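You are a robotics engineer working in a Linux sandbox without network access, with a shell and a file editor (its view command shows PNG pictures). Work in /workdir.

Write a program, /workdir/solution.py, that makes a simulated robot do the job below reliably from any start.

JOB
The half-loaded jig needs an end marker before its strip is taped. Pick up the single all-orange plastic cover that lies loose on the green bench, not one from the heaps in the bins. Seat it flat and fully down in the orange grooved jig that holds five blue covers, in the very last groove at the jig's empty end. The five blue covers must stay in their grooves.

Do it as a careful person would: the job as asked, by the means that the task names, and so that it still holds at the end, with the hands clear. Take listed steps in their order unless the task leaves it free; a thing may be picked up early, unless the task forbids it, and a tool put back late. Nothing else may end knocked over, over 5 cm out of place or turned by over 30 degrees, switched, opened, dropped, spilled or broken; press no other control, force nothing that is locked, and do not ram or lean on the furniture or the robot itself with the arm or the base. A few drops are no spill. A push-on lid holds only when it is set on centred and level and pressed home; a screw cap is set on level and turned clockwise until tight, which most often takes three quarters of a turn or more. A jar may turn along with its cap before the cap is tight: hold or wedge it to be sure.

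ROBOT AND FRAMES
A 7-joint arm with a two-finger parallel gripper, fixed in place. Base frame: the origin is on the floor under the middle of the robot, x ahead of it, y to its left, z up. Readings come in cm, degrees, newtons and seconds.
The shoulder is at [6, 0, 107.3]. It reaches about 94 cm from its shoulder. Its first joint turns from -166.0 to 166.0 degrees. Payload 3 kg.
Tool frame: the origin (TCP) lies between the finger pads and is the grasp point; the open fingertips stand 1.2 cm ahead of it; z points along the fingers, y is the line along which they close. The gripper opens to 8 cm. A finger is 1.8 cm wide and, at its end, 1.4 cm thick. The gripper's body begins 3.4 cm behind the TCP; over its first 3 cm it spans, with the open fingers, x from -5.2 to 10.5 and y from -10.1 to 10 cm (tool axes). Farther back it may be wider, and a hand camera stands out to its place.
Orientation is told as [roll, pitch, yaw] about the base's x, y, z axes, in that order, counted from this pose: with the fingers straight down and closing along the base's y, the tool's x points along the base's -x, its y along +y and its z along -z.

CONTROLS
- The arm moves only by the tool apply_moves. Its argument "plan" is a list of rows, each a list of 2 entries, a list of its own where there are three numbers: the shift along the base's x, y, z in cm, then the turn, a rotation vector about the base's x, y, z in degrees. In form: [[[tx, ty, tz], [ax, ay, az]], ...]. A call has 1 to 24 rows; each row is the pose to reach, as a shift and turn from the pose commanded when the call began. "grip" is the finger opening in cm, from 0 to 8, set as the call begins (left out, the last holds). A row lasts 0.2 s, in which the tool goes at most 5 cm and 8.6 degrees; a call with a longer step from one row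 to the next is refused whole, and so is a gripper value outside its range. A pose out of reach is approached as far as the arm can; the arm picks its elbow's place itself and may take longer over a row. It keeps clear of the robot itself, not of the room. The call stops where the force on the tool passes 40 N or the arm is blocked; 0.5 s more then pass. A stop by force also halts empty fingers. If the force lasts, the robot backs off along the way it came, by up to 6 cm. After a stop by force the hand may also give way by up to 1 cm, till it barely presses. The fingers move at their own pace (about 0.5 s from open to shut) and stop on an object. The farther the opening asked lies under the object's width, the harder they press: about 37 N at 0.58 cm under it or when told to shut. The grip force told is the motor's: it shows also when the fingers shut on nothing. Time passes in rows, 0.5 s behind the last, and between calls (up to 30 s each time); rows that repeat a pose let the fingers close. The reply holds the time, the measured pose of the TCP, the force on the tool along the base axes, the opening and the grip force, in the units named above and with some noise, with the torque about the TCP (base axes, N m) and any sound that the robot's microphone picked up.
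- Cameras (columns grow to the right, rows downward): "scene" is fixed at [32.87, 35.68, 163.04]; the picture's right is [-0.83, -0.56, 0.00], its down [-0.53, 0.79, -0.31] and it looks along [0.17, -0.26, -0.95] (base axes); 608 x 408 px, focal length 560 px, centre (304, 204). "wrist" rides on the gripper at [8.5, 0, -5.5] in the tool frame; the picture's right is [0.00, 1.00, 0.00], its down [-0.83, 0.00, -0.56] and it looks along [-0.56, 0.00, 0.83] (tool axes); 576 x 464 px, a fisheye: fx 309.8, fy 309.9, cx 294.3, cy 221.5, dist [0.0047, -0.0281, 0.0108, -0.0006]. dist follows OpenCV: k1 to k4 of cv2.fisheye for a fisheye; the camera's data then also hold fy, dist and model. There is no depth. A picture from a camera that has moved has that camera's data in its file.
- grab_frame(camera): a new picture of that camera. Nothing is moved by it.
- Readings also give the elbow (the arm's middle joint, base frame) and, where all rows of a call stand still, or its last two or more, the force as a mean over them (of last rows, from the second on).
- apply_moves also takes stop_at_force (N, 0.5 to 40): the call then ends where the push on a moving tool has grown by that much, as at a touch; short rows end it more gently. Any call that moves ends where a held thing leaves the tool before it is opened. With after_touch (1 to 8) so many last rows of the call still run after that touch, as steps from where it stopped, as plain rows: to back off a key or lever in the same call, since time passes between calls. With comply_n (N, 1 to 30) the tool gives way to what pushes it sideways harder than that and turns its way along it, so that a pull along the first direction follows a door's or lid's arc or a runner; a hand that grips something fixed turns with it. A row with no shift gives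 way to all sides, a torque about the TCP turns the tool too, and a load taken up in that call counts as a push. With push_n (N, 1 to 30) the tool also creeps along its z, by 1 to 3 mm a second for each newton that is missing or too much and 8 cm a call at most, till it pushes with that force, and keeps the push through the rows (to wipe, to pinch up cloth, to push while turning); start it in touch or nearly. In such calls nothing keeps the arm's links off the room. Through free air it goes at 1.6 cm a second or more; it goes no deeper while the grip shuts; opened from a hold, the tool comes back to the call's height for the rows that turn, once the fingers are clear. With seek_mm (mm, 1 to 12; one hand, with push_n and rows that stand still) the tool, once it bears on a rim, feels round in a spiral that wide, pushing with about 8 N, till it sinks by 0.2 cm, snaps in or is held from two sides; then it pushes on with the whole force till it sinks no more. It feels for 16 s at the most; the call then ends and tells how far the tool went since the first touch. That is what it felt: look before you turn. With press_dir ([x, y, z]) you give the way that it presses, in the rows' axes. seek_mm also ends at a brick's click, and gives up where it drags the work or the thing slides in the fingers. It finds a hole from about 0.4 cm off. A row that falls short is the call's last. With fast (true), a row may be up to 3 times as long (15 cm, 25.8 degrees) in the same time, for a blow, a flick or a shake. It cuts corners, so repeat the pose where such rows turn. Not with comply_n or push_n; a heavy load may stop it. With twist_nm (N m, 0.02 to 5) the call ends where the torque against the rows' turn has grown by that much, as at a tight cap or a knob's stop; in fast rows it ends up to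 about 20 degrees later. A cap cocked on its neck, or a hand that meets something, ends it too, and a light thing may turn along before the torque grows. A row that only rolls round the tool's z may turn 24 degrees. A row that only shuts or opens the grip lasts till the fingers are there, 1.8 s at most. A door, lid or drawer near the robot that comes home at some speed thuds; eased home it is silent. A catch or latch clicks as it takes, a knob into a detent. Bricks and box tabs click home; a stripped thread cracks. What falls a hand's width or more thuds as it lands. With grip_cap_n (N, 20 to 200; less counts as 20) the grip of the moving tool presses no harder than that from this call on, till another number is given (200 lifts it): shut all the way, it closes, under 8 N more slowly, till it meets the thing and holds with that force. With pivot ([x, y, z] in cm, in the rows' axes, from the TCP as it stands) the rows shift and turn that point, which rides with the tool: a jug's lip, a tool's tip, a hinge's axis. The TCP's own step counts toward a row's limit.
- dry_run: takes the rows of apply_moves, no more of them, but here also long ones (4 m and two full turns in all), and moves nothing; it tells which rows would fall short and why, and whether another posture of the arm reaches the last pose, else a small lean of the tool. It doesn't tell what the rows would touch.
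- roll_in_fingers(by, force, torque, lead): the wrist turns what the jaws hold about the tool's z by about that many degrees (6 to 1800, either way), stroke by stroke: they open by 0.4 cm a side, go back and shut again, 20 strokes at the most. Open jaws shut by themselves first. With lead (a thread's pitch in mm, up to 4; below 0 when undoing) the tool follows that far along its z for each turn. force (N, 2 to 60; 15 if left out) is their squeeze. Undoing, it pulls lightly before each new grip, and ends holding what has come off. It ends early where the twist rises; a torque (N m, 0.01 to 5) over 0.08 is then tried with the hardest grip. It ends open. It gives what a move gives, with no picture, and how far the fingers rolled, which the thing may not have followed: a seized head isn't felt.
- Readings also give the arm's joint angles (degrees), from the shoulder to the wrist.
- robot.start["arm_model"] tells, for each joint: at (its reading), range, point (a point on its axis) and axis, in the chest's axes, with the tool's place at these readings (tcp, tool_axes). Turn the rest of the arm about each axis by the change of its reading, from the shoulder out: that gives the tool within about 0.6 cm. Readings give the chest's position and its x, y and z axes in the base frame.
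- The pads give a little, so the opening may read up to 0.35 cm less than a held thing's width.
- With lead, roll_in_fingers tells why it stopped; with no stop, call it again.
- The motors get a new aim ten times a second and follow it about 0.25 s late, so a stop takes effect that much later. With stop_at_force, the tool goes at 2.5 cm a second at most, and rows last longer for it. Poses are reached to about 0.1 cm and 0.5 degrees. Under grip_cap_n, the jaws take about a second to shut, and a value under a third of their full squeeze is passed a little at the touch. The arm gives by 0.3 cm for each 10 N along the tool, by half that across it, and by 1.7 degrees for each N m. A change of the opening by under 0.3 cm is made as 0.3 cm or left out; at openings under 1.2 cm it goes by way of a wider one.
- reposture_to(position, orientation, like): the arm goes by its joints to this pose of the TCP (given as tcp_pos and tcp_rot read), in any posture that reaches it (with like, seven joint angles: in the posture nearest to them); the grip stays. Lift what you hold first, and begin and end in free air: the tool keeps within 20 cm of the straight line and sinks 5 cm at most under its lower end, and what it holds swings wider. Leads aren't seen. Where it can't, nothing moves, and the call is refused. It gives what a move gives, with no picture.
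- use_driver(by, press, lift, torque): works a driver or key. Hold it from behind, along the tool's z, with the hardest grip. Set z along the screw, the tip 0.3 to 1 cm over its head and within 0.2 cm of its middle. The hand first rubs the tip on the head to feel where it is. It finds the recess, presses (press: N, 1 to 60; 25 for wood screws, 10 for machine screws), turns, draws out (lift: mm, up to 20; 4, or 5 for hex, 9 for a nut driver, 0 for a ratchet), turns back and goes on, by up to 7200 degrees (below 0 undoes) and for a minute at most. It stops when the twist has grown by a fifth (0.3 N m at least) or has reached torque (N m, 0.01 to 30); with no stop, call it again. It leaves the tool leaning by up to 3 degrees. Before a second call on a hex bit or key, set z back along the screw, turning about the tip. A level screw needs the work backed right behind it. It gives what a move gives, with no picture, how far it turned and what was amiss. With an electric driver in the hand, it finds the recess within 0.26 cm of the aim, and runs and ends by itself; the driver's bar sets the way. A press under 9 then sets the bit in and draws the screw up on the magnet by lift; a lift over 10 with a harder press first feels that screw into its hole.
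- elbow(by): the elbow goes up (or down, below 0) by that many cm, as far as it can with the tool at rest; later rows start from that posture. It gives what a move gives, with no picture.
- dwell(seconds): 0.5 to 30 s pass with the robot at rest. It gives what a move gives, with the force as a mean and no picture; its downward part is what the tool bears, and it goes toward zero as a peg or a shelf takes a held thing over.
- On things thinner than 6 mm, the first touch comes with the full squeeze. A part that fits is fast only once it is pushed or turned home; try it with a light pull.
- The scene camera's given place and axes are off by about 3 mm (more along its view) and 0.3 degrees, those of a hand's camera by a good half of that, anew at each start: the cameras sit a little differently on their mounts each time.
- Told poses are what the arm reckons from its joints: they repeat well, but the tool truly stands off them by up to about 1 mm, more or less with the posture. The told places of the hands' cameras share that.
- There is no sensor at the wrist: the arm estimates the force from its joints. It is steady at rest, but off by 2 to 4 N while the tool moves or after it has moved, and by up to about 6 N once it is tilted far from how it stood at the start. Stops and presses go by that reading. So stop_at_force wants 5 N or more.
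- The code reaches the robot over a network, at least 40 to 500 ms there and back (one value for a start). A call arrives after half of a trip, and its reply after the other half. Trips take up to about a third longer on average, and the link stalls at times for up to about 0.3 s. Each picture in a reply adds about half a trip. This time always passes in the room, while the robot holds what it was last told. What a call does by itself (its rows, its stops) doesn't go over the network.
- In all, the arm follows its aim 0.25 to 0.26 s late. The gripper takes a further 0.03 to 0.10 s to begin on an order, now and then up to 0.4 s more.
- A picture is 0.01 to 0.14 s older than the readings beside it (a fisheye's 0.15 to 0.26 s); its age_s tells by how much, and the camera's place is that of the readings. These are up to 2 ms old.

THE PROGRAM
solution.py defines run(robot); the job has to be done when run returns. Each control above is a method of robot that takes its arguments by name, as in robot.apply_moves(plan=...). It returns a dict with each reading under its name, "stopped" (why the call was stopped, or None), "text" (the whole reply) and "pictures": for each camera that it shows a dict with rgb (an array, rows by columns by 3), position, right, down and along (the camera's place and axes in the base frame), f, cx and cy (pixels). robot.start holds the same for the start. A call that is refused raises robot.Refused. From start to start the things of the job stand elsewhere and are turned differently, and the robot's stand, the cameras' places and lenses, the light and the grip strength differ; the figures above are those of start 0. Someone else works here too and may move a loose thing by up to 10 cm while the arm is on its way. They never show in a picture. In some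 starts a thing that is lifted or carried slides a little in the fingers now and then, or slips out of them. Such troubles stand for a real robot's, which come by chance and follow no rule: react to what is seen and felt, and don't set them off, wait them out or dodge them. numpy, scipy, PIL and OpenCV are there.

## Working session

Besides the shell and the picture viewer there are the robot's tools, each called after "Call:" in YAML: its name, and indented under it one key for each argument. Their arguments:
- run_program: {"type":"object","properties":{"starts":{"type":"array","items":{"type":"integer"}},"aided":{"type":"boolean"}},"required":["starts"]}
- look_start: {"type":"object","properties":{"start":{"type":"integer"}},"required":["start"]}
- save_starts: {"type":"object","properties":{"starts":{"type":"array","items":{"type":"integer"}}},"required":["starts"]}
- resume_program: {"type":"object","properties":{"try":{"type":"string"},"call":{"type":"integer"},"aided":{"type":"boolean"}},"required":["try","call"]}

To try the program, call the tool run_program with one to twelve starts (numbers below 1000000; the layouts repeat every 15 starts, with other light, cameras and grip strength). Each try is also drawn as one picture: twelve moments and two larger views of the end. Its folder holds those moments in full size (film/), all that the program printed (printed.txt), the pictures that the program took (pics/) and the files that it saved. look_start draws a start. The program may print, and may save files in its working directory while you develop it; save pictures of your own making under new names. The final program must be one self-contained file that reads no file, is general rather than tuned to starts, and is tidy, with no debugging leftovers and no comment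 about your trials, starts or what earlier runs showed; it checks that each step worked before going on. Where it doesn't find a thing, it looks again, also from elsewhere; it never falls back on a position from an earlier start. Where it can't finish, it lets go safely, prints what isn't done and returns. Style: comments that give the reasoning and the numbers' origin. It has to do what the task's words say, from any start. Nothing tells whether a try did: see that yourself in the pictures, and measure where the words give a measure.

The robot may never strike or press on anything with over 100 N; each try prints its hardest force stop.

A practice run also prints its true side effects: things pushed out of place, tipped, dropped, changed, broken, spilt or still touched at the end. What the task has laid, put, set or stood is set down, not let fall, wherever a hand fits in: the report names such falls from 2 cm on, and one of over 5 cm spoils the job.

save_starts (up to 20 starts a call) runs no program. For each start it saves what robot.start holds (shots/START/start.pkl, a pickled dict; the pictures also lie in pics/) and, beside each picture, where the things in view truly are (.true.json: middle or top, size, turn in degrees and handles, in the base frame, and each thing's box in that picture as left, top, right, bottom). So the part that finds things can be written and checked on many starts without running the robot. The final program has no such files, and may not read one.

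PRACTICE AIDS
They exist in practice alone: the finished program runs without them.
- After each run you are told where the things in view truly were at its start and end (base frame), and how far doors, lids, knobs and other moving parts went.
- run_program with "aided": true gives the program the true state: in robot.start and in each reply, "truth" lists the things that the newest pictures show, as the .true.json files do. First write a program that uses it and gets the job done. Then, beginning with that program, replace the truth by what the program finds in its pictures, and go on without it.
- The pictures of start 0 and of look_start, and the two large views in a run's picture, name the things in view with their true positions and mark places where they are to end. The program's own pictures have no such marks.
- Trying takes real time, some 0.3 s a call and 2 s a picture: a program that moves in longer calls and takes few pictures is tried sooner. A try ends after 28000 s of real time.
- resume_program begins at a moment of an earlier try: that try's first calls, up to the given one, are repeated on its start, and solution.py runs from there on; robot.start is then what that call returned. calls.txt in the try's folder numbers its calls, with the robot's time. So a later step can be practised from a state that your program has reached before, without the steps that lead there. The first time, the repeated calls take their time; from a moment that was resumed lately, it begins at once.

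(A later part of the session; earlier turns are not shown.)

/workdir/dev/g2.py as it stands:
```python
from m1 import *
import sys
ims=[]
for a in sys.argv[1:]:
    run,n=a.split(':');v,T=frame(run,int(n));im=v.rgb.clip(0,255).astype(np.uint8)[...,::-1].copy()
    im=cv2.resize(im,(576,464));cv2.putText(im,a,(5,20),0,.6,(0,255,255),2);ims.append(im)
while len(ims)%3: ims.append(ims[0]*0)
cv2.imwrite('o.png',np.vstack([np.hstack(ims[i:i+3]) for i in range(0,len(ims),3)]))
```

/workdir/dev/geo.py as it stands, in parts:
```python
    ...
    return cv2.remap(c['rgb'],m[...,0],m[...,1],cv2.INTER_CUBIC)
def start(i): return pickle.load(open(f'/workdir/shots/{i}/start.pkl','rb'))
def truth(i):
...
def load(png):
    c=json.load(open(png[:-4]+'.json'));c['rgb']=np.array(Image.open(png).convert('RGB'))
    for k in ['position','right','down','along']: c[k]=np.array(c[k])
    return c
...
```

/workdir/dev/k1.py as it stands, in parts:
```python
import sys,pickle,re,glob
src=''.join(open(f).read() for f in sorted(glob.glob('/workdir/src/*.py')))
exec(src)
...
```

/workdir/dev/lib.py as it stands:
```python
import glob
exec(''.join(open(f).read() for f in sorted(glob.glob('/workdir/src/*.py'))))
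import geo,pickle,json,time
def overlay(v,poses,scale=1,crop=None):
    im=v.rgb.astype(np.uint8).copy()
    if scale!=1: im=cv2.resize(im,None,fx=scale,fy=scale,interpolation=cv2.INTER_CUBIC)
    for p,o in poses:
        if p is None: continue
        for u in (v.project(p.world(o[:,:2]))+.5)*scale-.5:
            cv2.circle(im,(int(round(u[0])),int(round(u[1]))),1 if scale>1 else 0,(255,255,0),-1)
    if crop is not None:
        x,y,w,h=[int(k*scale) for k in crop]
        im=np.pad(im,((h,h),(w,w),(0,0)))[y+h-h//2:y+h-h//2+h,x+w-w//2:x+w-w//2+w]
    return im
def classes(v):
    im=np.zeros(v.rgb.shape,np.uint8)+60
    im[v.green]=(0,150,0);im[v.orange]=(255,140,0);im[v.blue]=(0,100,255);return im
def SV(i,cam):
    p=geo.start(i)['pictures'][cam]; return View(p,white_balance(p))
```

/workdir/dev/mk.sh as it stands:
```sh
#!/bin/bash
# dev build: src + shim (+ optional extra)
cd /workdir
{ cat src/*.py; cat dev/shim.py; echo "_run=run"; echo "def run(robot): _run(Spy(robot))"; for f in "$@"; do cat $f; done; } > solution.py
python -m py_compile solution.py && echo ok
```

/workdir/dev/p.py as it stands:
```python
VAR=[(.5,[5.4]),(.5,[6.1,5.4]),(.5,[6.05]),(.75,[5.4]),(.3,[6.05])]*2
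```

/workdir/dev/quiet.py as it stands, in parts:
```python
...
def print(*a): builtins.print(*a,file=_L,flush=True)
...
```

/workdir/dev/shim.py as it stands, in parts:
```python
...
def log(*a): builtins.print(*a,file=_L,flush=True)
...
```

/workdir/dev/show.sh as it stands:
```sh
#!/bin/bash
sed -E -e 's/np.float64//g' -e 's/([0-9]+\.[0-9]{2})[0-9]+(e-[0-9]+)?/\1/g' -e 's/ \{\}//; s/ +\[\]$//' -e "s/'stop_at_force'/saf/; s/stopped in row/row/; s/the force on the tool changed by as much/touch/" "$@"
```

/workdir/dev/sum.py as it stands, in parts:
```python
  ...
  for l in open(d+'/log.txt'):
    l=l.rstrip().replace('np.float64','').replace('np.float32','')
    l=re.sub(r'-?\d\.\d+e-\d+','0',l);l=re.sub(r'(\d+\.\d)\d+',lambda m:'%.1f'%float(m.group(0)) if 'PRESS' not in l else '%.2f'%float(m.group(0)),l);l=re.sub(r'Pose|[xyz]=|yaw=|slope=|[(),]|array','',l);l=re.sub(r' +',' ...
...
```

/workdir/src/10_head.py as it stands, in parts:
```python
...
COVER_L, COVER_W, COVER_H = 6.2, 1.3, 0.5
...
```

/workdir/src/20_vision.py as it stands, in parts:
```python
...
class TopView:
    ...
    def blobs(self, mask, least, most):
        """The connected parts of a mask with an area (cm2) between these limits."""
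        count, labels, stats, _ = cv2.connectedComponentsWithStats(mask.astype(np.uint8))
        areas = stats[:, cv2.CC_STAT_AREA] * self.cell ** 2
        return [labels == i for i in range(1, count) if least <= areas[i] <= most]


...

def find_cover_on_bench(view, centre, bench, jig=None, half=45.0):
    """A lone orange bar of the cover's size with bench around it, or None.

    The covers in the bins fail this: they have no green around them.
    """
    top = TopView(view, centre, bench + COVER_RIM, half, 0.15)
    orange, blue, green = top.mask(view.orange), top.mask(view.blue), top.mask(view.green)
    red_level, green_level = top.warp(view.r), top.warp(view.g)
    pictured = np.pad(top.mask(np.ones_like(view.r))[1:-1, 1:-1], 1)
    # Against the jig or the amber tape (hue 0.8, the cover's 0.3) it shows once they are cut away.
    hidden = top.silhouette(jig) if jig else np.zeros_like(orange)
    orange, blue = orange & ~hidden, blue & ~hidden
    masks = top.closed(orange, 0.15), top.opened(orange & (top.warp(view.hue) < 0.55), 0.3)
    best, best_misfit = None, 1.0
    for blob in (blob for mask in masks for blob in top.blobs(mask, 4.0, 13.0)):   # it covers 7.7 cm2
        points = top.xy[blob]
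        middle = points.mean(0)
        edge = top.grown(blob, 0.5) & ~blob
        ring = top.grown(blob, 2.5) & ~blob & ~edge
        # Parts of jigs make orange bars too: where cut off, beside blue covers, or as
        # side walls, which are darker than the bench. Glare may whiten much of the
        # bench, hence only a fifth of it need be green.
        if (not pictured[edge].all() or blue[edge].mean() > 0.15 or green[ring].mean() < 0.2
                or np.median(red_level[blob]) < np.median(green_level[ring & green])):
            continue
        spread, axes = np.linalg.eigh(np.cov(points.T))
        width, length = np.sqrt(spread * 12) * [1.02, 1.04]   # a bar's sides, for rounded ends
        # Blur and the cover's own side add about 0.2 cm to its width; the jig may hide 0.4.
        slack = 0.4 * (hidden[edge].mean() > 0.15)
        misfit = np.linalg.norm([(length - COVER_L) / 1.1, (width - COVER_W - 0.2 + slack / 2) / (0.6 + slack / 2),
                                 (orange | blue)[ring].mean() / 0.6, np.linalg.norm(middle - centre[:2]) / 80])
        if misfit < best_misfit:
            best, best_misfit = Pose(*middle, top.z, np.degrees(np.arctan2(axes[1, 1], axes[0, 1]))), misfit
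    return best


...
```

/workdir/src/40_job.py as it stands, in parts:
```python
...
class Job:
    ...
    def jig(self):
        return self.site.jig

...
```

View /workdir/dev/o.png

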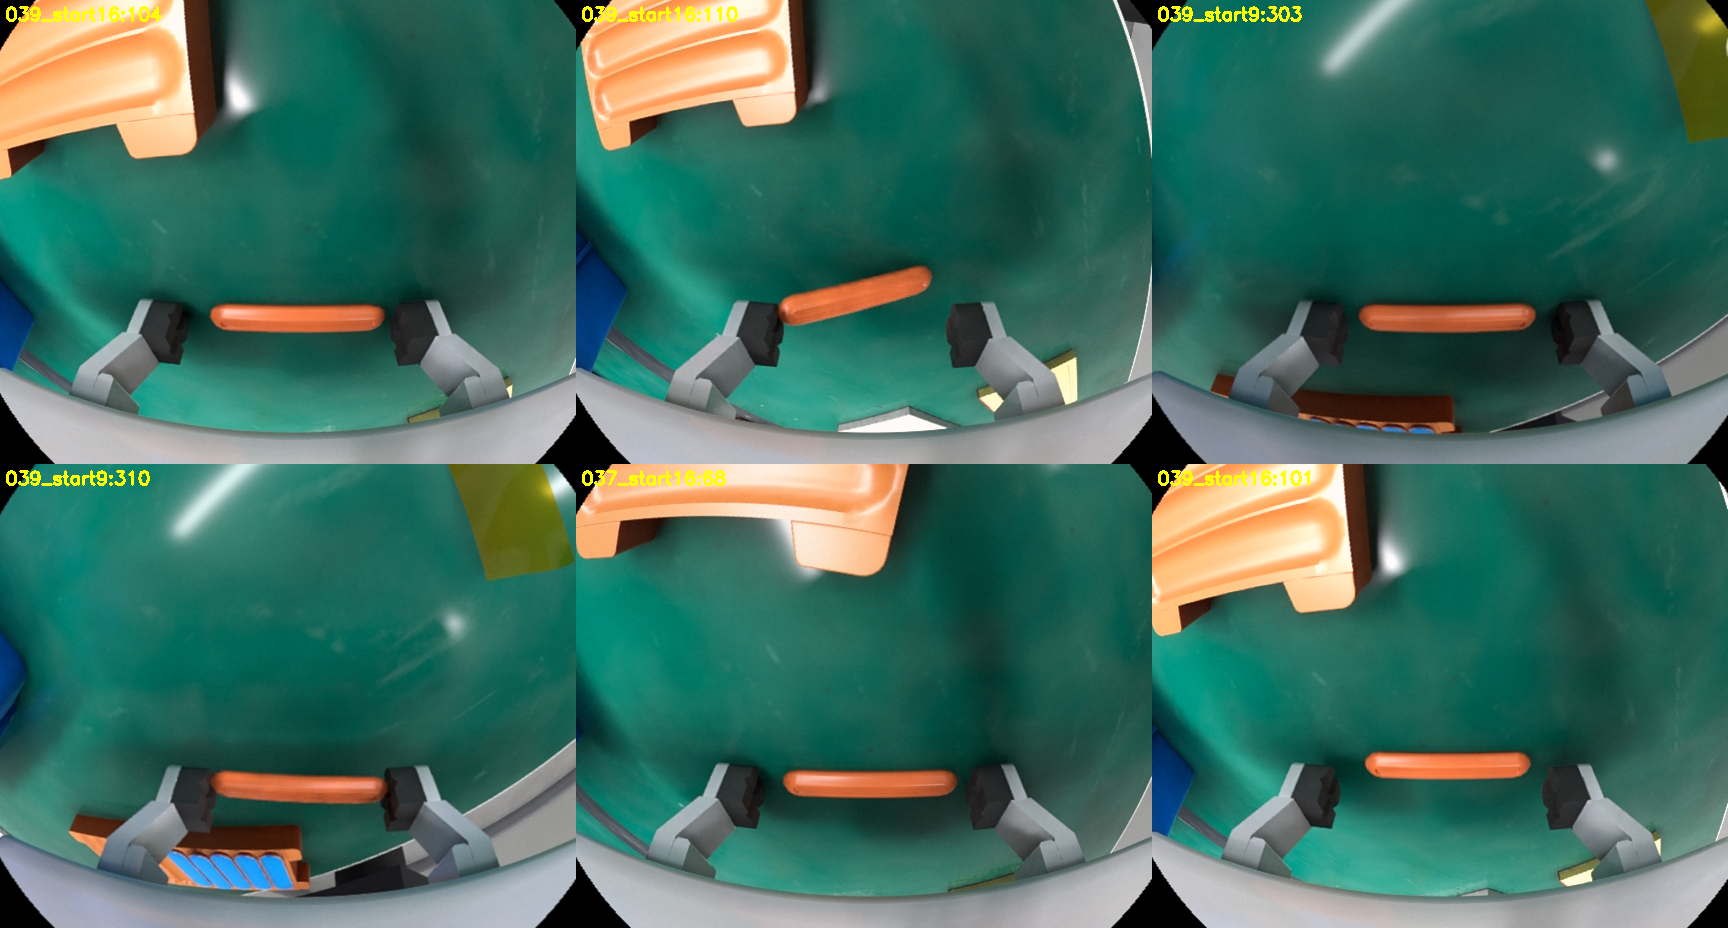

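```bash
cd /workdir; for d in runs/02[0-8]_* runs/031_* runs/032_*; do [ -f $d/log.txt ] && echo "$d att=$(grep -c ^ATTEMPT $d/log.txt) left=$(grep -c 'left the tool' $d/log.txt) inj=$(grep -c ^INJECT $d/log.txt) fd=$(grep -c 'facedown' $d/log.txt) down=$(grep -c -E 'look.* t(1[0-9][0-9]) ' $d/log.txt)"; done | awk '$2!="att=0"' | column -c 200 | head -60
```

```text
bash: column: command not found
```

```bash
cd /workdir; for d in runs/01[4-9]_* runs/02[0-8]_* runs/031_* runs/032_*; do [ -f $d/log.txt ] && echo "${d#runs/} a$(grep -c ^ATTEMPT $d/log.txt) l$(grep -c 'left the tool' $d/log.txt) i$(grep -c ^INJECT $d/log.txt) d$(grep -c -E 'look.* t(1[0-9][0-9]) ' $d/log.txt)"; done | awk '$2!="a0" && $2!="a1"' | paste - - - -
```

```text
015_start21 a2 l0 i0 d0	015_start5 a16 l0 i0 d0	016_start21 a28 l0 i3 d43	016_start26 a9 l0 i3 d0
016_start27 a11 l0 i3 d0	016_start5 a27 l2 i3 d57	020_start0 a3 l0 i0 d0	021_start0 a3 l2 i0 d0
022_start0 a36 l3 i3 d88	022_start28 a36 l3 i3 d0	022_start5 a36 l3 i3 d135	026_start0 a4 l3 i0 d0
026_start13 a4 l1 i0 d29	031_start0 a2 l1 i0 d0	031_start13 a2 l1 i0 d0	031_start5 a4 l1 i0 d0
031_start9 a2 l1 i0 d0	032_start1 a5 l0 i4 d0	032_start10 a8 l0 i4 d0	032_start12 a7 l0 i4 d0
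032_start3 a5 l0 i4 d0	032_start6 a16 l3 i3 d0	032_start8 a5 l1 i3 d0	
```

```bash
cd /workdir; echo "VAR=[(0,[6.4,5.4]),(.2,[6.4,5.4]),(0,[6.3,5.4]),(.2,[6.7,6.3,5.4])]*2" > dev/p.py; bash dev/mk.sh dev/p.py dev/e13.py
```

```text
ok
```

Call:
run_program:
  starts: [16,2]
  aided: true

```text
start 16: the program ran to its end; ended at 474 s after 321 calls; force stops 0; side effects: none; picture: runs/040_start16/film.png
truly, at the start (base frame, cm): filmless cover middle [41.1, 65.8, 76.2], turned 140.0 degrees; tenth groove of jig 2 top [19.1, 68.1, 77.3], turned 55.0 degrees; plastic cover middle [30.1, 60.7, 77.6], turned 55.0 degrees; plastic cover middle [28.9, 61.5, 77.6], turned 55.0 degrees; plastic cover middle [27.7, 62.3, 77.6], turned 55.0 degrees; plastic cover middle [26.3, 63.0, 77.6], turned 55.0 degrees; plastic cover middle [25.3, 64.1, 77.6], turned 55.0 degrees; grooved jig number 2 middle [24.6, 64.3, 76.8], turned 55.0 degrees; plastic cover middle [26.7, 80.6, 82.2], turned -173.0 degrees; plastic cover middle [28.1, 82.4, 84.2], turned 8.0 degrees; plastic cover middle [26.3, 81.5, 82.6], turned 137.0 degrees; plastic cover middle [20.8, 81.6, 81.9], turned -176.0 degrees; plastic cover middle [27.4, 82.9, 83.2], turned -66.0 degrees; plastic cover middle [26.8, 83.4, 83.7], turned -95.0 degrees; plastic cover middle [29.3, 81.9, 81.9], turned -96.0 degrees
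truly, at the end (base frame, cm): filmless cover middle [5.6, 72.3, 76.2], turned 35.0 degrees; tenth groove of jig 2 top [19.1, 68.1, 77.3], turned 56.0 degrees; plastic cover middle [18.9, 84.0, 82.4], turned 31.0 degrees; plastic cover middle [20.8, 81.6, 81.9], turned -176.0 degrees; plastic cover middle [18.4, 85.3, 81.9], turned 124.0 degrees; batch ticket pad middle [-11.0, 78.0, 76.4], turned 4.0 degrees; batch ticket pad middle [-12.0, 66.0, 76.4], turned -3.0 degrees; plastic cover middle [21.4, 87.4, 81.9], turned -19.0 degrees; plastic cover middle [26.3, 81.5, 82.6], turned 137.0 degrees; plastic cover middle [26.7, 80.6, 82.2], turned -173.0 degrees; grooved jig number 2 middle [24.6, 64.3, 76.8], turned 56.0 degrees; rubber stamp middle [-3.0, 92.0, 79.9], turned 0.0 degrees; plastic cover middle [20.3, 89.8, 82.4], turned 91.0 degrees; plastic cover middle [25.3, 64.1, 77.6], turned 56.0 degrees; plastic cover middle [19.6, 90.5, 81.9], turned -155.0 degrees; plastic cover middle [25.7, 83.8, 82.4], turned 148.0 degrees

start 2: the program ran to its end; ended at 481 s after 324 calls; force stops 1, the hardest at 40 N; side effects: reject cover was dropped, not set down; picture: runs/040_start2/film.png
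truly, at the start (base frame, cm): filmless cover middle [39.7, 57.2, 76.2], turned -79.0 degrees; tenth groove of jig 2 top [14.1, 58.1, 77.3], turned 55.0 degrees; plastic cover middle [20.3, 54.1, 77.6], turned 55.0 degrees; plastic cover middle [21.3, 53.0, 77.6], turned 55.0 degrees; batch ticket pad middle [-17.0, 56.0, 76.4], turned -3.0 degrees; grooved jig number 2 middle [19.6, 54.3, 76.8], turned 55.0 degrees; plastic cover middle [22.7, 52.3, 77.6], turned 55.0 degrees; plastic cover middle [23.9, 51.5, 77.6], turned 55.0 degrees; plastic cover middle [25.1, 50.7, 77.6], turned 55.0 degrees; plastic cover middle [15.8, 71.6, 81.9], turned -176.0 degrees; plastic cover middle [13.9, 74.0, 82.4], turned 31.0 degrees; plastic cover middle [21.7, 70.6, 82.2], turned -173.0 degrees; batch ticket pad middle [-16.0, 68.0, 76.4], turned 4.0 degrees; plastic cover middle [13.4, 75.3, 81.9], turned 124.0 degrees; plastic cover middle [21.3, 71.5, 82.6], turned 137.0 degrees; plastic cover middle [23.1, 72.4, 84.2], turned 8.0 degrees
truly, at the end (base frame, cm): filmless cover middle [4.8, 59.3, 76.2], turned -115.0 degrees; tenth groove of jig 2 top [14.1, 58.1, 77.3], turned 55.0 degrees; plastic cover middle [15.8, 71.6, 81.9], turned -176.0 degrees; plastic cover middle [13.9, 74.0, 82.4], turned 31.0 degrees; plastic cover middle [13.4, 75.3, 81.9], turned 124.0 degrees; grooved jig number 2 middle [19.6, 54.3, 76.8], turned 55.0 degrees; plastic cover middle [20.3, 54.1, 77.6], turned 55.0 degrees; plastic cover middle [21.3, 53.0, 77.6], turned 55.0 degrees; plastic cover middle [21.7, 70.6, 82.2], turned -173.0 degrees; plastic cover middle [21.3, 71.5, 82.6], turned 137.0 degrees; plastic cover middle [22.7, 52.3, 77.6], turned 55.0 degrees; plastic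 cover middle [20.7, 73.8, 82.4], turned 148.0 degrees; plastic cover middle [16.4, 77.4, 81.9], turned -19.0 degrees; plastic cover middle [21.8, 73.4, 83.7], turned -95.0 degrees; plastic cover middle [22.4, 72.9, 83.2], turned -66.0 degrees; plastic cover middle [23.1, 72.4, 84.2], turned 8.0 degrees
```

```bash
cd /workdir; grep -h -E "RES|INJECT" runs/040_*/log.txt | sed -e 's/np.float64//g'
```

```text
INJECT facedown 180
RES 0 [6.4, 5.4] t0 180 [-1.1, -2.0, -0.5] [0.11, -0.07, 0.07] -> (5.35, 0.1, [-1.1, -1.1, -2.0], (77.24)) | up 5.35 0.1 180 [76.0, 76.5]
RES 0.2 [6.4, 5.4] t0 180 [-0.8, -1.1, 3.5] [0.09, -0.08, 0.19] -> (5.44, 0.0, [-0.6, 0.3, 3.6], (77.21)) | up 5.46 0.0 180 [76.0, 76.5]
RES 0 [6.3, 5.4] t0 180 [-0.9, -0.9, 0.7] [-0.01, -0.03, 0.17] -> (5.4, 0.0, [-0.9, -0.3, -0.3], (77.21)) | up 5.4 0.1 154 [76.0, 79.1]
RES 0.2 [6.7, 6.3, 5.4] t0 180 [-0.3, -2.4, 2.6] [0.2, 0.12, 0.14] -> (6.07, 20.6, [-1.3, -2.3, 3.4], (77.24)) | up 6.07 21.5 178 [78.3, 78.9]
RES 0 [6.4, 5.4] t0 180 [-0.5, -1.1, -0.2] [0.13, -0.02, 0.15] -> (5.38, 0.0, [-0.4, -0.8, -0.8], (77.22)) | up 5.38 0.1 180 [76.0, 76.5]
RES 0.2 [6.4, 5.4] t0 180 [-0.6, -2.9, 2.8] [0.22, 0.06, 0.28] -> (5.35, 0.0, [-0.4, -3.5, 3.3], (77.22)) | up 5.35 0.0 180 [76.0, 76.5]
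RES 0 [6.3, 5.4] t0 180 [0.8, -1.5, -0.9] [-0.04, 0.03, -0.1] -> (5.35, 0.1, [0.6, -1.0, -1.6], (77.22)) | up 5.35 0.0 180 [76.0, 76.5]
RES 0.2 [6.7, 6.3, 5.4] t0 180 [-0.9, -1.1, 3.3] [-0.18, 0.01, 0.27] -> (6.07, 20.4, [-0.5, 0.6, 3.2], (77.24)) | up 6.07 20.5 180 [78.3, 78.8]
INJECT facedown 180
RES 0 [6.4, 5.4] t0 180 [0.4, -1.2, 1.5] [0.16, -0.12, -0.07] -> (6.04, 29.7, [0.6, -0.3, 0.2], (77.24)) | up 6.04 29.4 175 [78.3, 79.3]
RES 0.2 [6.4, 5.4] t0 175 [0.2, -1.5, 5.1] [0.11, -0.13, 0.09] -> (6.04, 29.2, [-0.4, 0.1, 0.5], (77.24)) | up 6.04 29.1 177 [78.3, 79.1]
RES 0 [6.3, 5.4] t0 180 [-0.3, -0.9, 0.9] [0.2, -0.24, 0.16] -> (6.04, 29.3, [-0.3, -0.3, 0.1], (77.2)) | up 6.04 29.9 177 [78.3, 79.1]
RES 0.2 [6.7, 6.3, 5.4] t0 177 [1.2, -1.0, 5.1] [0.0, -0.08, 0.25] -> (6.04, 29.8, [-0.2, -1.2, 6.5], (77.24)) | up 5.38 0.0 137 [75.9, 80.6]
RES 0 [6.4, 5.4] t0 180 [-0.2, 0.8, 1.5] [0.01, -0.01, 0.07] -> (6.04, 29.5, [-0.6, 0.6, 1.0], (77.23)) | up 6.04 29.3 177 [78.3, 79.1]
RES 0.2 [6.4, 5.4] t0 180 [0.5, -0.1, 4.2] [0.19, -0.03, 0.06] -> (6.04, 29.3, [0.6, -0.5, 5.5], (77.21)) | up 6.04 29.4 180 [78.3, 78.8]
RES 0 [6.3, 5.4] t0 180 [0.4, 1.0, 1.6] [-0.06, 0.0, 0.15] -> (6.04, 29.6, [0.4, 0.9, 1.1], (77.23)) | up 6.04 29.5 177 [78.3, 79.0]
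RES 0.2 [6.7, 6.3, 5.4] t0 177 [1.8, -0.6, 3.9] [0.15, 0.17, 0.06] -> (6.04, 29.7, [1.8, -2.3, 6.6], (77.24)) | up 6.04 29.2 179 [78.3, 78.9]
```

```bash
cd /workdir; for d in 037_start{15,16,2,9} 038_start{16,9} 039_start{16,9} 040_start{16,2}; do echo "== $d"; grep -E "left the tool|heard|'grip': 8}|INJECT" runs/$d/log.txt | sed -E 's/J \[[^]]*\]//; s/F \[[^]]*\]//; s/stopped in row/r/; s/: the held thing left the tool; the comm.*\[/ LEFT [/' | cut -c1-130; done; cat runs/040_start2/printed.txt; ls runs/040_start2 | grep -v pkl
```

```text
== 037_start15
  [21] t=28 [57.01, 26.32, 79.01] [0.1, -0.3, 40.4]  w 0.0 15.3  {} r 13 LEFT []
  [40] t=56 [52.07, 30.7, 79.52] [-0.2, 0.1, 62.9]  w 0.0 15.7  {} r 9 LEFT []
  [72] t=115 [53.87, 29.59, 80.05] [-0.8, -0.3, 63.7]  w 0.78 20.5  {} r 6 LEFT []
  [122] t=196 [40.62, 45.63, 80.61] [0.0, 44.4, 100.3]  w 7.97 0.0  {'grip': 8}  []
INJECT facedown 180
== 037_start16
  [25] t=45 [6.56, 70.97, 80.44] [0.1, 40.8, 145.5]  w 7.98 0.1  {'grip': 8}  []
  [45] t=74 [6.54, 70.97, 81.52] [0.2, 41.2, 145.6]  w 7.96 0.1  {'grip': 8}  []
INJECT facedown 180
  [69] t=102 [9.04, 69.47, 78.05] [0.3, -0.1, 156.6]  w 2.48 20.9  {'grip': 0.0} r 3 LEFT ['heard: thud']
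  [300] t=469 [4.51, 64.24, 79.23] [0.0, 41.9, 166.1]  w 0.0 16.8  {} r 11 LEFT []
  [449] t=671 [6.58, 63.1, 79.21] [-0.1, 28.9, 164.5]  w 0.0 16.4  {} r 9 LEFT []
  [540] t=808 [3.31, 65.32, 78.3] [-0.4, -0.1, 171.9]  w 0.0 16.7  {} r 7 LEFT []
  [582] t=868 [8.05, 65.75, 78.19] [0.2, -0.2, -179.0]  w 0.0 16.4  {} r 4 LEFT []
== 037_start2
  [22] t=33 [35.05, 57.76, 78.19] [-0.2, -0.1, 154.2]  w 0.0 23.1  {} r 7 LEFT []
  [43] t=69 [1.48, 60.79, 80.63] [0.0, 44.4, 145.2]  w 1.09 0.1  {} r 7 LEFT []
  [44] t=71 [1.49, 60.79, 80.63] [0.0, 44.4, 145.3]  w 8.0 0.0  {'grip': 8}  []
  [64] t=102 [1.48, 60.85, 81.46] [-0.2, 41.4, 145.4]  w 0.0 23.0  {} r 7 LEFT []
  [65] t=104 [1.47, 60.85, 81.46] [-0.2, 41.4, 145.4]  w 8.0 0.1  {'grip': 8}  []
  [86] t=137 [1.43, 60.82, 81.11] [0.4, 50.7, 146.0]  w 7.96 0.0  {'grip': 8}  []
INJECT facedown 180
  [137] t=222 [-1.77, 53.19, 79.51] [-0.3, 0.2, 173.1]  w 0.0 23.6  {} r 14 LEFT []
  [156] t=250 [-2.04, 56.1, 78.22] [-0.1, 0.0, -156.9]  w 0.0 23.8  {} r 7 LEFT []
  [186] t=304 [-1.93, 56.33, 79.92] [-1.4, -19.9, -156.5]  w 1.99 29.4  {} r 3 LEFT []
  [207] t=338 [-2.09, 56.34, 78.99] [0.9, 0.3, -144.7]  w 2.85 30.0  {} r 2 LEFT []
== 037_start9
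  [25] t=48 [-3.66, 60.66, 80.57] [-0.2, 44.7, 145.2]  w 8.0 0.1  {'grip': 8}  []
INJECT facedown 180
  [53] t=90 [8.94, 58.28, 79.5] [-0.6, 0.0, 147.7]  w 4.68 34.0  {'stop_at_force': 6.0} r 8 LEFT []
  [98] t=181 [6.32, 56.22, 79.56] [0.3, -0.4, 165.7]  w 0.0 29.4  {} r 7 LEFT []
== 038_start16
  [22] t=34 [39.2, 66.86, 78.75] [-0.5, 0.2, -173.7]  w 0.46 20.8  {} r 8 LEFT []
INJECT facedown 180
== 038_start9
  [22] t=36 [30.07, 57.72, 78.24] [-0.2, 0.0, 163.5]  w 0.0 31.9  {} r 5 LEFT []
  [40] t=65 [31.29, 56.82, 79.5] [0.0, -0.2, 176.4]  w 1.74 0.2  {} r 4 LEFT []
  [62] t=106 [-3.66, 60.63, 80.64] [-0.2, 44.6, 145.3]  w 8.0 0.0  {'grip': 8}  []
  [83] t=140 [-3.62, 60.67, 81.49] [0.1, 41.6, 145.7]  w 8.0 0.1  {'grip': 8}  []
  [104] t=174 [-3.63, 60.61, 81.1] [-0.1, 50.9, 145.3]  w 8.0 0.0  {'grip': 8}  []
  [125] t=208 [-3.67, 60.59, 80.55] [0.0, 40.7, 145.6]  w 8.0 0.0  {'grip': 8}  []
INJECT facedown 180
  [266] t=430 [-2.96, 57.53, 77.24] [0.0, 0.0, 147.3]  w 6.08 13.4  {'grip': 6.1} r 3 LEFT []
  [344] t=554 [-3.14, 57.17, 79.51] [-0.2, -0.1, 146.5]  w 5.46 0.3  {} r 4 LEFT []
== 039_start16
  [26] t=47 [6.58, 71.02, 80.36] [-0.2, 40.6, 145.0]  w 7.98 0.1  {'grip': 8}  []
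INJECT facedown 180
== 039_start9
  [22] t=36 [28.43, 57.9, 78.24] [0.1, 0.2, 150.4]  w 0.12 41.3  {} r 7 LEFT []
  [24] t=39 [28.42, 57.91, 102.27] [-0.3, 0.0, 145.4]  w 7.97 0.0  {'grip': 8.0}  ['heard: thud']
INJECT facedown 180
  [92] t=147 [27.64, 58.34, 79.59] [0.0, 0.1, -132.9]  w 5.36 0.1  {} r 4 LEFT []
  [114] t=183 [27.54, 58.18, 77.24] [0.0, 0.1, -130.3]  w 6.04 17.4  {'grip': 6.05} r 2 LEFT []
  [167] t=273 [27.7, 57.94, 77.23] [0.0, 0.2, -130.6]  w 6.04 39.1  {'grip': 6.05} r 3 LEFT []
  [222] t=366 [27.72, 57.8, 77.22] [0.0, -0.1, -130.4]  w 6.04 37.6  {'grip': 6.1} r 4 LEFT []
  [250] t=413 [27.87, 57.82, 77.22] [0.0, 0.1, -131.4]  w 6.04 39.8  {'grip': 6.05} r 3 LEFT []
  [305] t=505 [28.07, 57.76, 77.24] [0.0, 0.1, -131.8]  w 6.04 39.7  {'grip': 6.05} r 3 LEFT []
== 040_start16
  [22] t=37 [20.05, 69.85, 79.53] [-0.2, -0.1, 85.3]  w 0.0 16.8  {} r 15 LEFT []
  [57] t=111 [6.6, 70.98, 80.43] [-0.2, 41.0, 145.1]  w 7.96 0.0  {'grip': 8}  []
  [77] t=140 [6.6, 70.94, 81.48] [0.0, 41.3, 145.3]  w 8.0 0.1  {'grip': 8}  []
  [98] t=171 [6.58, 70.79, 80.62] [-0.2, 41.6, 145.0]  w 7.98 0.0  {'grip': 8}  []
  [118] t=198 [6.57, 71.13, 79.76] [-0.1, 26.8, 145.3]  w 0.0 15.5  {} r 5 LEFT []
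  [119] t=200 [6.56, 71.14, 79.75] [-0.1, 26.8, 145.3]  w 7.96 0.1  {'grip': 8}  []
INJECT facedown 180
== 040_start2
  [25] t=45 [1.43, 60.78, 80.54] [0.0, 44.5, 145.5]  w 7.96 0.2  {'grip': 8}  []
  [52] t=81 [-1.68, 55.24, 78.2] [-0.1, 0.0, 147.8]  w 1.09 0.1  {} r 2 LEFT []
  [71] t=109 [1.69, 61.2, 78.77] [-0.5, 0.0, 145.3]  w 0.62 0.1  {} r 8 LEFT []
  [73] t=112 [1.72, 61.13, 102.3] [-0.2, 0.1, 145.2]  w 7.96 0.0  {'grip': 8.0}  ['heard: thud']
  [92] t=140 [1.5, 60.87, 81.45] [0.1, 41.2, 145.2]  w 8.0 0.0  {'grip': 8}  []
INJECT facedown 180
  [201] t=293 [3.78, 59.72, 79.52] [-0.1, 0.0, 143.9]  w 5.38 0.0  {} r 3 LEFT []
  [293] t=436 [4.64, 58.45, 78.25] [0.1, 0.0, 151.2]  w 5.34 0.0  {'stop_at_force': 8.0} r 1 LEFT []
calls.txt
film
film.png
log.txt
pics
printed.txt
solution.py
```

```bash
cd /workdir; awk '/^  \[29[0-9]\]/,/^  \[360\]/' runs/037_start16/log.txt | sed -E 's/np.float64//g; s/J \[[^]]*\]//; s/F \[[^]]*\]//; s/([0-9]\.[0-9]{2})[0-9]+/\1/g' | cut -c1-150; cd dev; ls ../runs/037_start16/f3[0-5]*.pkl | tr '\n' ' '
```

```text
  [290] t=448 [4.3, 64.21, 77.24] [0.0, 0.1, 166.0]  w 5.92 20.7  {'stop_at_force': 6.0}  []
  [291] t=449 [4.3, 64.22, 77.24] [0.0, 0.1, 166.0]  w 5.92 20.7  {'stop_at_force': 6.0} stopped in row 4: the force on the tool changed by as much a 
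  [292] t=450 [4.29, 64.26, 77.35] [0.0, 0.1, 166.0]  w 5.92 20.9  {}  []
  [293] t=452 [4.28, 64.26, 77.35] [0.0, 0.1, 166.3]  w 7.62 0.1  {'grip': 7.6}  []
  [294] t=453 [4.32, 64.18, 79.23] [0.0, 0.1, 166.3]  w 7.62 0.1  {}  []
  [295] t=455 [4.42, 64.14, 79.25] [-0.4, -34.0, 166.7]  w 7.62 0.1  {}  []
  [296] t=460 [4.41, 64.21, 78.02] [-0.4, -34.0, 166.6]  w 7.62 0.1  {'stop_at_force': 6.0}  []
  [297] t=463 [4.42, 64.2, 77.54] [-0.1, -34.0, 166.4]  w 7.62 0.3  {'stop_at_force': 6.0} stopped in row 14: the force on the tool changed by as much
  [298] t=465 [4.41, 64.2, 77.54] [-0.1, -34.0, 166.5]  w 5.96 21.6  {'grip': 0.0}  []
  [299] t=466 [4.33, 64.22, 79.21] [-0.1, -34.0, 166.4]  w 5.96 21.7  {}  []
  [300] t=469 [4.51, 64.24, 79.23] [0.0, 41.9, 166.1]  w 0.0 16.8  {} stopped in row 11: the held thing left the tool; the command []
  [301] t=471 [4.51, 64.24, 79.2] [0.1, 42.0, 166.2]  w 7.6 0.0  {'grip': 7.6}  []
  [302] t=472 [4.46, 64.23, 88.22] [0.0, 41.9, 166.2]  w 7.6 0.1  {}  []
  [303] t=474 [4.47, 64.24, 102.28] [-0.3, -0.1, 166.2]  w 7.6 0.0  {}  []
  [304] t=475 [4.5, 64.26, 102.24] [-0.3, -0.1, 166.2]  w 7.6 0.2  {'position': [4.51, 64.24, 102.23], 'orientation': [0.0, 0.0, 166.10], 'like': [82.
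  [305] t=477 [4.5, 64.22, 102.24] [0.1, -0.1, 145.2]  w 8.0 0.1  {'grip': 8.0}  []
  [306] look wrist T [7.2, 62.6, 76.7] y5 t105 z[75.9, 77.4] rel(-11.3,6.6)
  [307] look scene T [7.2, 62.6, 76.7] y5 t105 z[75.9, 77.4] rel(-11.3,6.6)
  [308] t=480 [-13.64, 68.72, 102.21] [0.2, 0.1, 145.2]  w 8.0 0.1  {'grip': 8.0}  []
  [309] look wrist T [7.2, 62.6, 76.7] y5 t105 z[75.9, 77.4] rel(-11.3,6.6)
  [310] look scene T [7.2, 62.6, 76.7] y5 t105 z[75.9, 77.4] rel(-11.3,6.6)
  [311] t=483 [19.16, 68.47, 88.24] [0.2, 0.1, 145.2]  w 8.0 0.1  {'grip': 8.0}  []
  [312] t=484 [19.16, 68.45, 81.54] [0.2, 0.1, 145.2]  w 8.0 0.0  {}  []
  [313] look wrist T [7.2, 62.6, 76.7] y5 t105 z[75.9, 77.4] rel(-11.3,6.6)
   inspect None None
  [314] t=486 [19.14, 68.47, 88.2] [0.2, 0.1, 145.2]  w 8.0 0.1  {}  []
  [315] t=487 [24.07, 65.03, 88.23] [0.1, 0.1, 145.2]  w 8.0 0.0  {'grip': 8.0}  []
  [316] t=489 [24.09, 65.04, 81.51] [0.2, 0.1, 145.2]  w 8.0 0.1  {}  []
  [317] look wrist T [7.2, 62.6, 76.7] y5 t105 z[75.9, 77.4] rel(-11.3,6.6)
   inspect None None
  [318] t=490 [24.03, 65.01, 88.22] [0.1, 0.1, 145.2]  w 8.0 0.1  {}  []
  [319] t=493 [-8.67, 73.3, 102.21] [0.2, 0.1, 145.2]  w 8.0 0.0  {'grip': 8.0}  []
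  [320] look wrist T [7.2, 62.6, 76.7] y5 t105 z[75.9, 77.4] rel(-11.3,6.6)
  [321] look scene T [7.2, 62.6, 76.7] y5 t105 z[75.9, 77.4] rel(-11.3,6.6)
  [322] t=496 [-9.93, 57.33, 102.21] [0.1, 0.0, 145.2]  w 8.0 0.1  {'grip': 8.0}  []
  [323] look wrist T [7.2, 62.6, 76.7] y5 t105 z[75.9, 77.4] rel(-11.3,6.6)
  [324] look scene T [7.2, 62.6, 76.7] y5 t105 z[75.9, 77.4] rel(-11.3,6.6)
  [325] t=498 [7.53, 63.02, 102.16] [0.2, 0.1, 145.2]  w 8.0 0.0  {'grip': 8.0}  []
  [326] look wrist T [7.2, 62.6, 76.7] y5 t105 z[75.9, 77.4] rel(-11.3,6.6)
  [327] look scene T [7.2, 62.6, 76.7] y5 t105 z[75.9, 77.4] rel(-11.3,6.6)
  [328] t=501 [3.21, 48.25, 102.24] [0.1, 0.1, 145.2]  w 8.0 0.1  {'grip': 8.0}  []
  [329] look wrist T [7.2, 62.6, 76.7] y5 t105 z[75.9, 77.4] rel(-11.3,6.6)
  [330] look scene T [7.2, 62.6, 76.7] y5 t105 z[75.9, 77.4] rel(-11.3,6.6)
  [331] t=503 [7.4, 63.08, 102.2] [0.3, 0.1, 145.2]  w 8.0 0.1  {'grip': 8.0}  []
  [332] look wrist T [7.2, 62.6, 76.7] y5 t105 z[75.9, 77.4] rel(-11.3,6.6)
  [333] look scene T [7.2, 62.6, 76.7] y5 t105 z[75.9, 77.4] rel(-11.3,6.6)
  [334] t=506 [17.66, 55.09, 102.22] [0.1, 0.0, 145.2]  w 8.0 0.2  {'grip': 8.0}  []
  [335] look wrist T [7.2, 62.6, 76.7] y5 t105 z[75.9, 77.4] rel(-11.3,6.6)
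  [336] look scene T [7.2, 62.6, 76.7] y5 t105 z[75.9, 77.4] rel(-11.3,6.6)
  [337] t=508 [7.27, 63.11, 102.17] [0.2, 0.1, 145.2]  w 8.0 0.1  {'grip': 8.0}  []
  [338] look wrist T [7.2, 62.6, 76.7] y5 t105 z[75.9, 77.4] rel(-11.3,6.6)
  [339] look scene T [7.2, 62.6, 76.7] y5 t105 z[75.9, 77.4] rel(-11.3,6.6)
ATTEMPT Pose(x=(7.35), y=(63.02), z=(76.41), yaw=(-175.44), slope=0.0) on_jig False room 3.77 94.55 down False blocked False
  [340] t=511 [7.34, 62.98, 88.2] [0.1, 0.1, 94.5]  w 7.6 0.1  {'grip': 7.6}  []
  [341] look wrist T [7.2, 62.6, 76.7] y5 t105 z[75.9, 77.4] rel(-11.3,6.6)
   cover Pose(x=(7.52), y=(63.09), z=(76.40), yaw=(-174.95), slope=(-1.37e-07))
  [342] t=513 [7.52, 63.06, 88.21] [0.1, 0.1, 95.1]  w 7.6 0.1  {}  []
  [343] t=516 [7.53, 63.08, 81.49] [0.1, 0.1, 95.0]  w 7.6 0.0  {'stop_at_force': 8.0}  []
  [344] look wrist T [7.2, 62.6, 76.7] y5 t105 z[75.9, 77.4] rel(-11.3,6.6)
   cover Pose(x=(7.44), y=(63.06), z=(76.42), yaw=(-175.45), slope=(4.09e-09))
  [345] t=518 [7.39, 63.02, 81.5] [0.1, 0.1, 94.6]  w 7.6 0.0  {}  []
  [346] t=520 [7.42, 63.04, 78.16] [0.2, 0.1, 94.6]  w 7.6 0.1  {'stop_at_force': 8.0}  []
  [347] look wrist T [7.2, 62.6, 76.7] y5 t105 z[75.9, 77.4] rel(-11.3,6.6)
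   cover Pose(x=(7.43), y=(63.12), z=(76.49), yaw=(-175.13), slope=(2.40e-07))
  [348] t=521 [7.47, 63.13, 78.14] [0.1, 0.1, 94.6]  w 7.6 0.0  {}  []
  [349] t=525 [7.45, 63.09, 77.24] [0.1, 0.1, 94.5]  w 7.6 0.0  {'stop_at_force': 6.0}  []
  [350] t=527 [7.47, 63.1, 77.24] [0.1, 0.1, 94.5]  w 7.58 0.1  {'stop_at_force': 6.0} stopped in row 6: the force on the tool changed by as much a []
  [351] look wrist T [7.2, 62.6, 76.7] y5 t105 z[75.9, 77.4] rel(-11.3,6.6)
   cover None
MOVED
  [352] t=528 [7.45, 63.11, 88.25] [0.1, 0.1, 94.5]  w 7.6 0.0  {}  []
  [353] t=531 [7.43, 63.07, 102.26] [0.0, -0.1, 145.8]  w 8.0 0.0  {'grip': 8.0}  []
  [354] look wrist T [7.2, 62.6, 76.7] y5 t105 z[75.9, 77.4] rel(-11.3,6.6)
  [355] look scene T [7.2, 62.6, 76.7] y5 t105 z[75.9, 77.4] rel(-11.3,6.6)
ATTEMPT Pose(x=(7.35), y=(63.01), z=(76.41), yaw=(-175.44), slope=0.0) on_jig False room 3.77 94.55 down False blocked False
  [356] t=534 [7.35, 62.95, 88.21] [0.2, 0.1, 94.7]  w 7.6 0.1  {'grip': 7.6}  []
  [357] look wrist T [7.2, 62.6, 76.7] y5 t105 z[75.9, 77.4] rel(-11.3,6.6)
   cover Pose(x=(7.44), y=(62.93), z=(76.40), yaw=(-175.47), slope=(7.14e-08))
  [358] t=535 [7.47, 62.92, 88.24] [0.2, 0.1, 94.8]  w 7.6 0.1  {}  []
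  [359] t=539 [7.48, 62.92, 81.53] [0.2, 0.1, 94.8]  w 7.6 0.1  {'stop_at_force': 8.0}  []
  [360] look wrist T [7.2, 62.6, 76.7] y5 t105 z[75.9, 77.4] rel(-11.3,6.6)
../runs/037_start16/f306.pkl ../runs/037_start16/f307.pkl ../runs/037_start16/f309.pkl ../runs/037_start16/f310.pkl ../runs/037_start16/f313.pkl ../runs/037_start16/f317.pkl ../runs/037_start16/f320.pkl ../runs/037_start16/f321.pkl ../runs/037_start16/f323.pkl ../runs/037_start16/f324.pkl ../runs/037_start16/f326.pkl ../runs/037_start16/f327.pkl ../runs/037_start16/f329.pkl ../runs/037_start16/f330.pkl ../runs/037_start16/f332.pkl ../runs/037_start16/f333.pkl ../runs/037_start16/f335.pkl ../runs/037_start16/f336.pkl ../runs/037_start16/f338.pkl ../runs/037_start16/f339.pkl ../runs/037_start16/f341.pkl ../runs/037_start16/f344.pkl ../runs/037_start16/f347.pkl ../runs/037_start16/f351.pkl ../runs/037_start16/f354.pkl ../runs/037_start16/f355.pkl ../runs/037_start16/f357.pkl 
```

```bash
cd /workdir/dev; rm -f o.png; python g2.py 037_start16:306 037_start16:326 037_start16:351; cat m1.py; ls; ls ../runs/*/f*.pkl | wc -l
```

```text
from lib import *
import re
def frames(run,tags):
    out=[]
    L=open(f'../runs/{run}/log.txt').read()
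    for n,tag in re.findall(r'PIC (\d+) (\w+)',L):
        if tag in tags: out.append((int(n),tag))
    return out
def frame(run,n):
    r=pickle.load(open(f'../runs/{run}/f{n:03d}.pkl','rb'));i=int(run.split('start')[1])
    cam,p=list(r['pictures'].items())[0]
    T={t['name']:t for t in r.get('truth',[]) if t['name']!='plastic cover'}
    return View(p,white_balance(geo.start(i)['pictures'][cam])),T
if __name__=='__main__':
  ims=[]
  for run in ['014_start0','014_start2','014_start3','014_start8','014_start9','014_start13']:
    i=int(run.split('start')[1]);s=SV(i,'scene');w,T=frame(run,frames(run,['over'])[0][0])
    jig=find_jig(w,w.position[:2],76) or find_jig(s,s.position[:2],76)
    im=None
    for k,v in enumerate((s,w)):
        top=TopView(v,jig.xy,83.5,30,.15)
        deep=v.blue&(v.g-v.r<0.55*(v.b-v.r))
        if im is None: im=np.zeros(top.xy.shape[:2]+(3,),np.uint8)
        im[...,2 if k else 0]=255*top.mask(deep)
        if k==0: im[...,1]=90*top.mask(v.green)
    J1=Pose(24.6,64.3,0,145.5)
    for p in jig.world(J1.local(np.array([[13.8,79.6],[32.5,76.3]]))):
        cv2.circle(im,tuple(np.rint((p[:2]-top.corner)/top.cell).astype(int).tolist()),3,(255,255,0),-1)
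    body=np.vstack([lattice(-2.8,2.8,-10.1,10.1,1.4),lattice(-10.5,5.2,-1.6,1.6,1)])
    for p in Pose(*groove(jig).xy,0,jig.yaw).world(body):
        cv2.circle(im,tuple(np.rint((p[:2]-top.corner)/top.cell).astype(int).tolist()),1,(255,255,255),-1)
    ims.append(im[::-1].copy())
  geo.grid(ims,3,'o.png')
base.py
d1.py
draft_job.py
e.py
e1.py
e10.py
e11.py
e12.py
e13.py
e2.py
e3.py
e4.py
e5.py
e6.py
e7.py
e8.py
e9.py
ed.py
f1.py
faces.pkl
fd.py
g1.py
g2.py
g3.py
geo.py
inj.py
jt.py
k1.py
k2.py
k3.py
k4.py
k5.py
k6.py
keel.pkl
lib.py
m1.py
m2.py
m3.py
m4.py
m5.py
m_scene_0.png
m_scene_8.png
m_wrist_0.png
m_wrist_8.png
mk.sh
mont.py
o.png
o1.png
old_job_width.py
p.py
quiet.py
r1.py
r2.py
r3.py
r4.py
r5.py
r6.py
s1.py
shim.py
show.sh
src_ctx4
sum.py
sum.sh
t1.py
t2.py
t3.py
t4.py
t5.py
t6.py
t7.py
v1.py
v2.py
v3.py
v4.py
4494
```

View /workdir/dev/o.png

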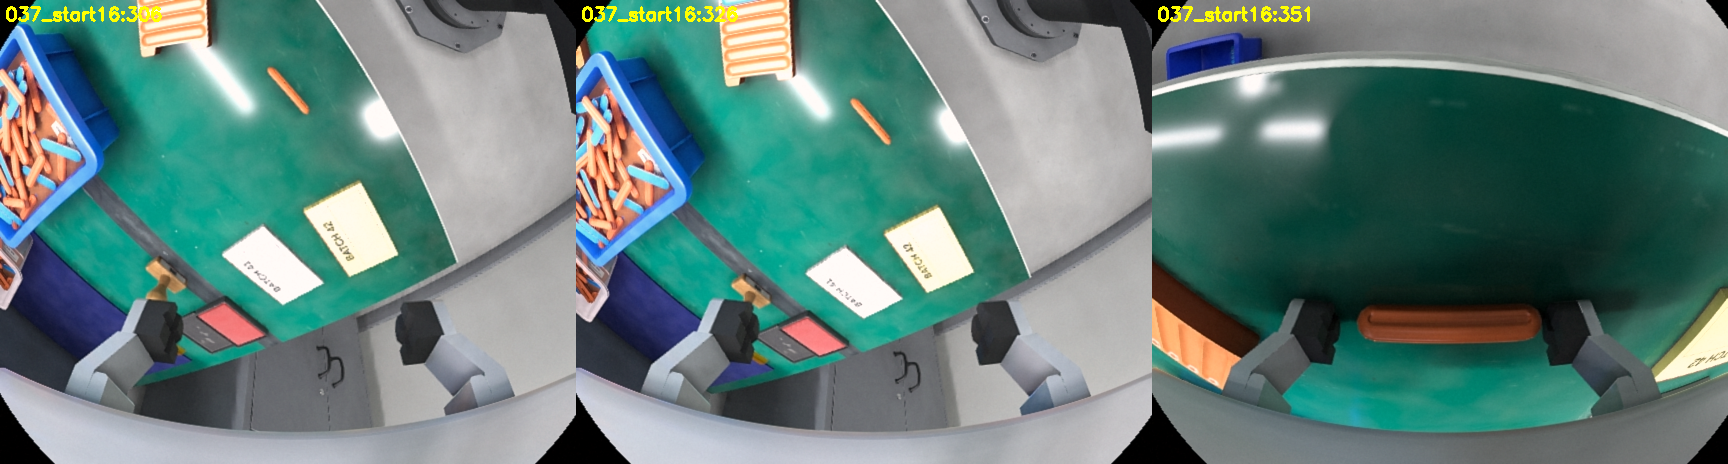

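```bash
cd /workdir/dev; cat > v5.py <<'EOF'
import sys,pickle,re,glob,os
from multiprocessing import Pool
src=''.join(open(f).read() for f in sorted(glob.glob('/workdir/src/*.py')))
new=src.replace("top.blobs(mask, 4.0, 13.0)","top.blobs(mask, 3.0, 13.0)").replace("(width - COVER_W - 0.2 + slack / 2) / (0.6 + slack / 2),","(width - COVER_W - 0.2) / (0.6 if width > COVER_W + 0.2 else 1.1),")
assert new!=src
A={};B={};exec(src,A);exec(new,B);np=A['np']
def work(d):
    out=[];L=open(d+'/log.txt').read();i=int(d.split('start')[1])
    if not os.path.exists(f'/workdir/shots/{i}/start.pkl'): return out
    st=pickle.load(open(f'/workdir/shots/{i}/start.pkl','rb'));G={k:A['white_balance'](p) for k,p in st['pictures'].items()};jig=None;cov=None;seen=set()
    for f in sorted(glob.glob(d+'/f*.pkl')):
        try: r=pickle.load(open(f,'rb'))
        except Exception: continue
        cam,p=list(r['pictures'].items())[0];fresh=False
        for t in r.get('truth') or []:
            if t['name'].startswith('filmless'): cov=t;fresh=True
            if t['name'].startswith('tenth'): g=t
            if 'jig number 2' in t['name']: jc=t
        try: dxy=np.array(g['top'][:2])-jc['centre'][:2];jig=A['Pose'](*jc['centre'][:2],77.6,np.degrees(np.arctan2(dxy[1],dxy[0])))
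        except Exception: continue
        if p['position'][2]<100 or cov is None: continue
        key=(cam,tuple(np.round(p['position'])),tuple(np.round(cov['centre'])))
        if key in seen: continue
        seen.add(key);res=[]
        for M in (A,B):
            v=M['View'](p,G[cam]);c=M['find_cover_on_bench'](v,np.array(p['position'][:2]) if cam=='wrist' else jig.xy,76.0,jig)
            res.append('none' if c is None else 'ok' if np.linalg.norm(c.xy-cov['centre'][:2])<2 else 'FALSE')
        out.append((f[14:],cam,fresh,cov['tilt'],*res))
    return out
if __name__=='__main__':
    R=sum(Pool(2).map(work,[d for d in sorted(glob.glob('/workdir/runs/0*_start*')) if os.path.exists(d+'/log.txt')],1),[])
    from collections import Counter
    print(Counter((r[1],r[4],r[5]) for r in R))
    for r in R:
        if 'FALSE' in r[4:] : print(r)
EOF
time python v5.py
```

```text
Counter({('wrist', 'ok', 'ok'): 378, ('scene', 'ok', 'ok'): 214, ('wrist', 'none', 'none'): 189, ('scene', 'none', 'none'): 180, ('wrist', 'FALSE', 'FALSE'): 15, ('scene', 'none', 'FALSE'): 3, ('scene', 'FALSE', 'FALSE'): 3, ('wrist', 'none', 'FALSE'): 3, ('wrist', 'none', 'ok'): 2, ('scene', 'none', 'ok'): 1, ('wrist', 'FALSE', 'ok'): 1})
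('011_start5/f120.pkl', 'scene', True, 1, 'none', 'FALSE')
('015_start21/f060.pkl', 'wrist', True, 0, 'FALSE', 'FALSE')
('016_start21/f221.pkl', 'wrist', False, 176, 'FALSE', 'FALSE')
('016_start21/f259.pkl', 'wrist', False, 180, 'FALSE', 'FALSE')
('016_start21/f345.pkl', 'wrist', False, 178, 'FALSE', 'FALSE')
('016_start21/f346.pkl', 'scene', False, 178, 'FALSE', 'FALSE')
('022_start28/f060.pkl', 'scene', True, 3, 'FALSE', 'FALSE')
('022_start28/f087.pkl', 'scene', True, 0, 'FALSE', 'FALSE')
('026_start0/f053.pkl', 'wrist', True, 0, 'FALSE', 'FALSE')
('026_start3/f052.pkl', 'scene', True, 0, 'none', 'FALSE')
('028_start19/f054.pkl', 'wrist', False, 180, 'FALSE', 'FALSE')
('030_start19/f003.pkl', 'wrist', True, 0, 'none', 'FALSE')
('030_start4/f314.pkl', 'wrist', False, 180, 'FALSE', 'FALSE')
('032_start6/f027.pkl', 'wrist', True, 0, 'none', 'FALSE')
('033_start15/f147.pkl', 'wrist', False, 165, 'FALSE', 'FALSE')
('033_start15/f429.pkl', 'wrist', False, 166, 'FALSE', 'FALSE')
('033_start25/f183.pkl', 'scene', True, 0, 'none', 'FALSE')
('036_start16/f003.pkl', 'wrist', True, 0, 'none', 'FALSE')
('037_start16/f249.pkl', 'wrist', False, 180, 'FALSE', 'FALSE')
('037_start16/f306.pkl', 'wrist', True, 105, 'FALSE', 'FALSE')
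('037_start16/f326.pkl', 'wrist', True, 105, 'FALSE', 'ok')
('037_start2/f159.pkl', 'wrist', False, 180, 'FALSE', 'FALSE')
('038_start16/f168.pkl', 'wrist', False, 180, 'FALSE', 'FALSE')
('039_start16/f172.pkl', 'wrist', False, 180, 'FALSE', 'FALSE')
('039_start16/f261.pkl', 'wrist', False, 180, 'FALSE', 'FALSE')
real	4m10.519s
user	7m25.902s
sys	0m31.387s
```

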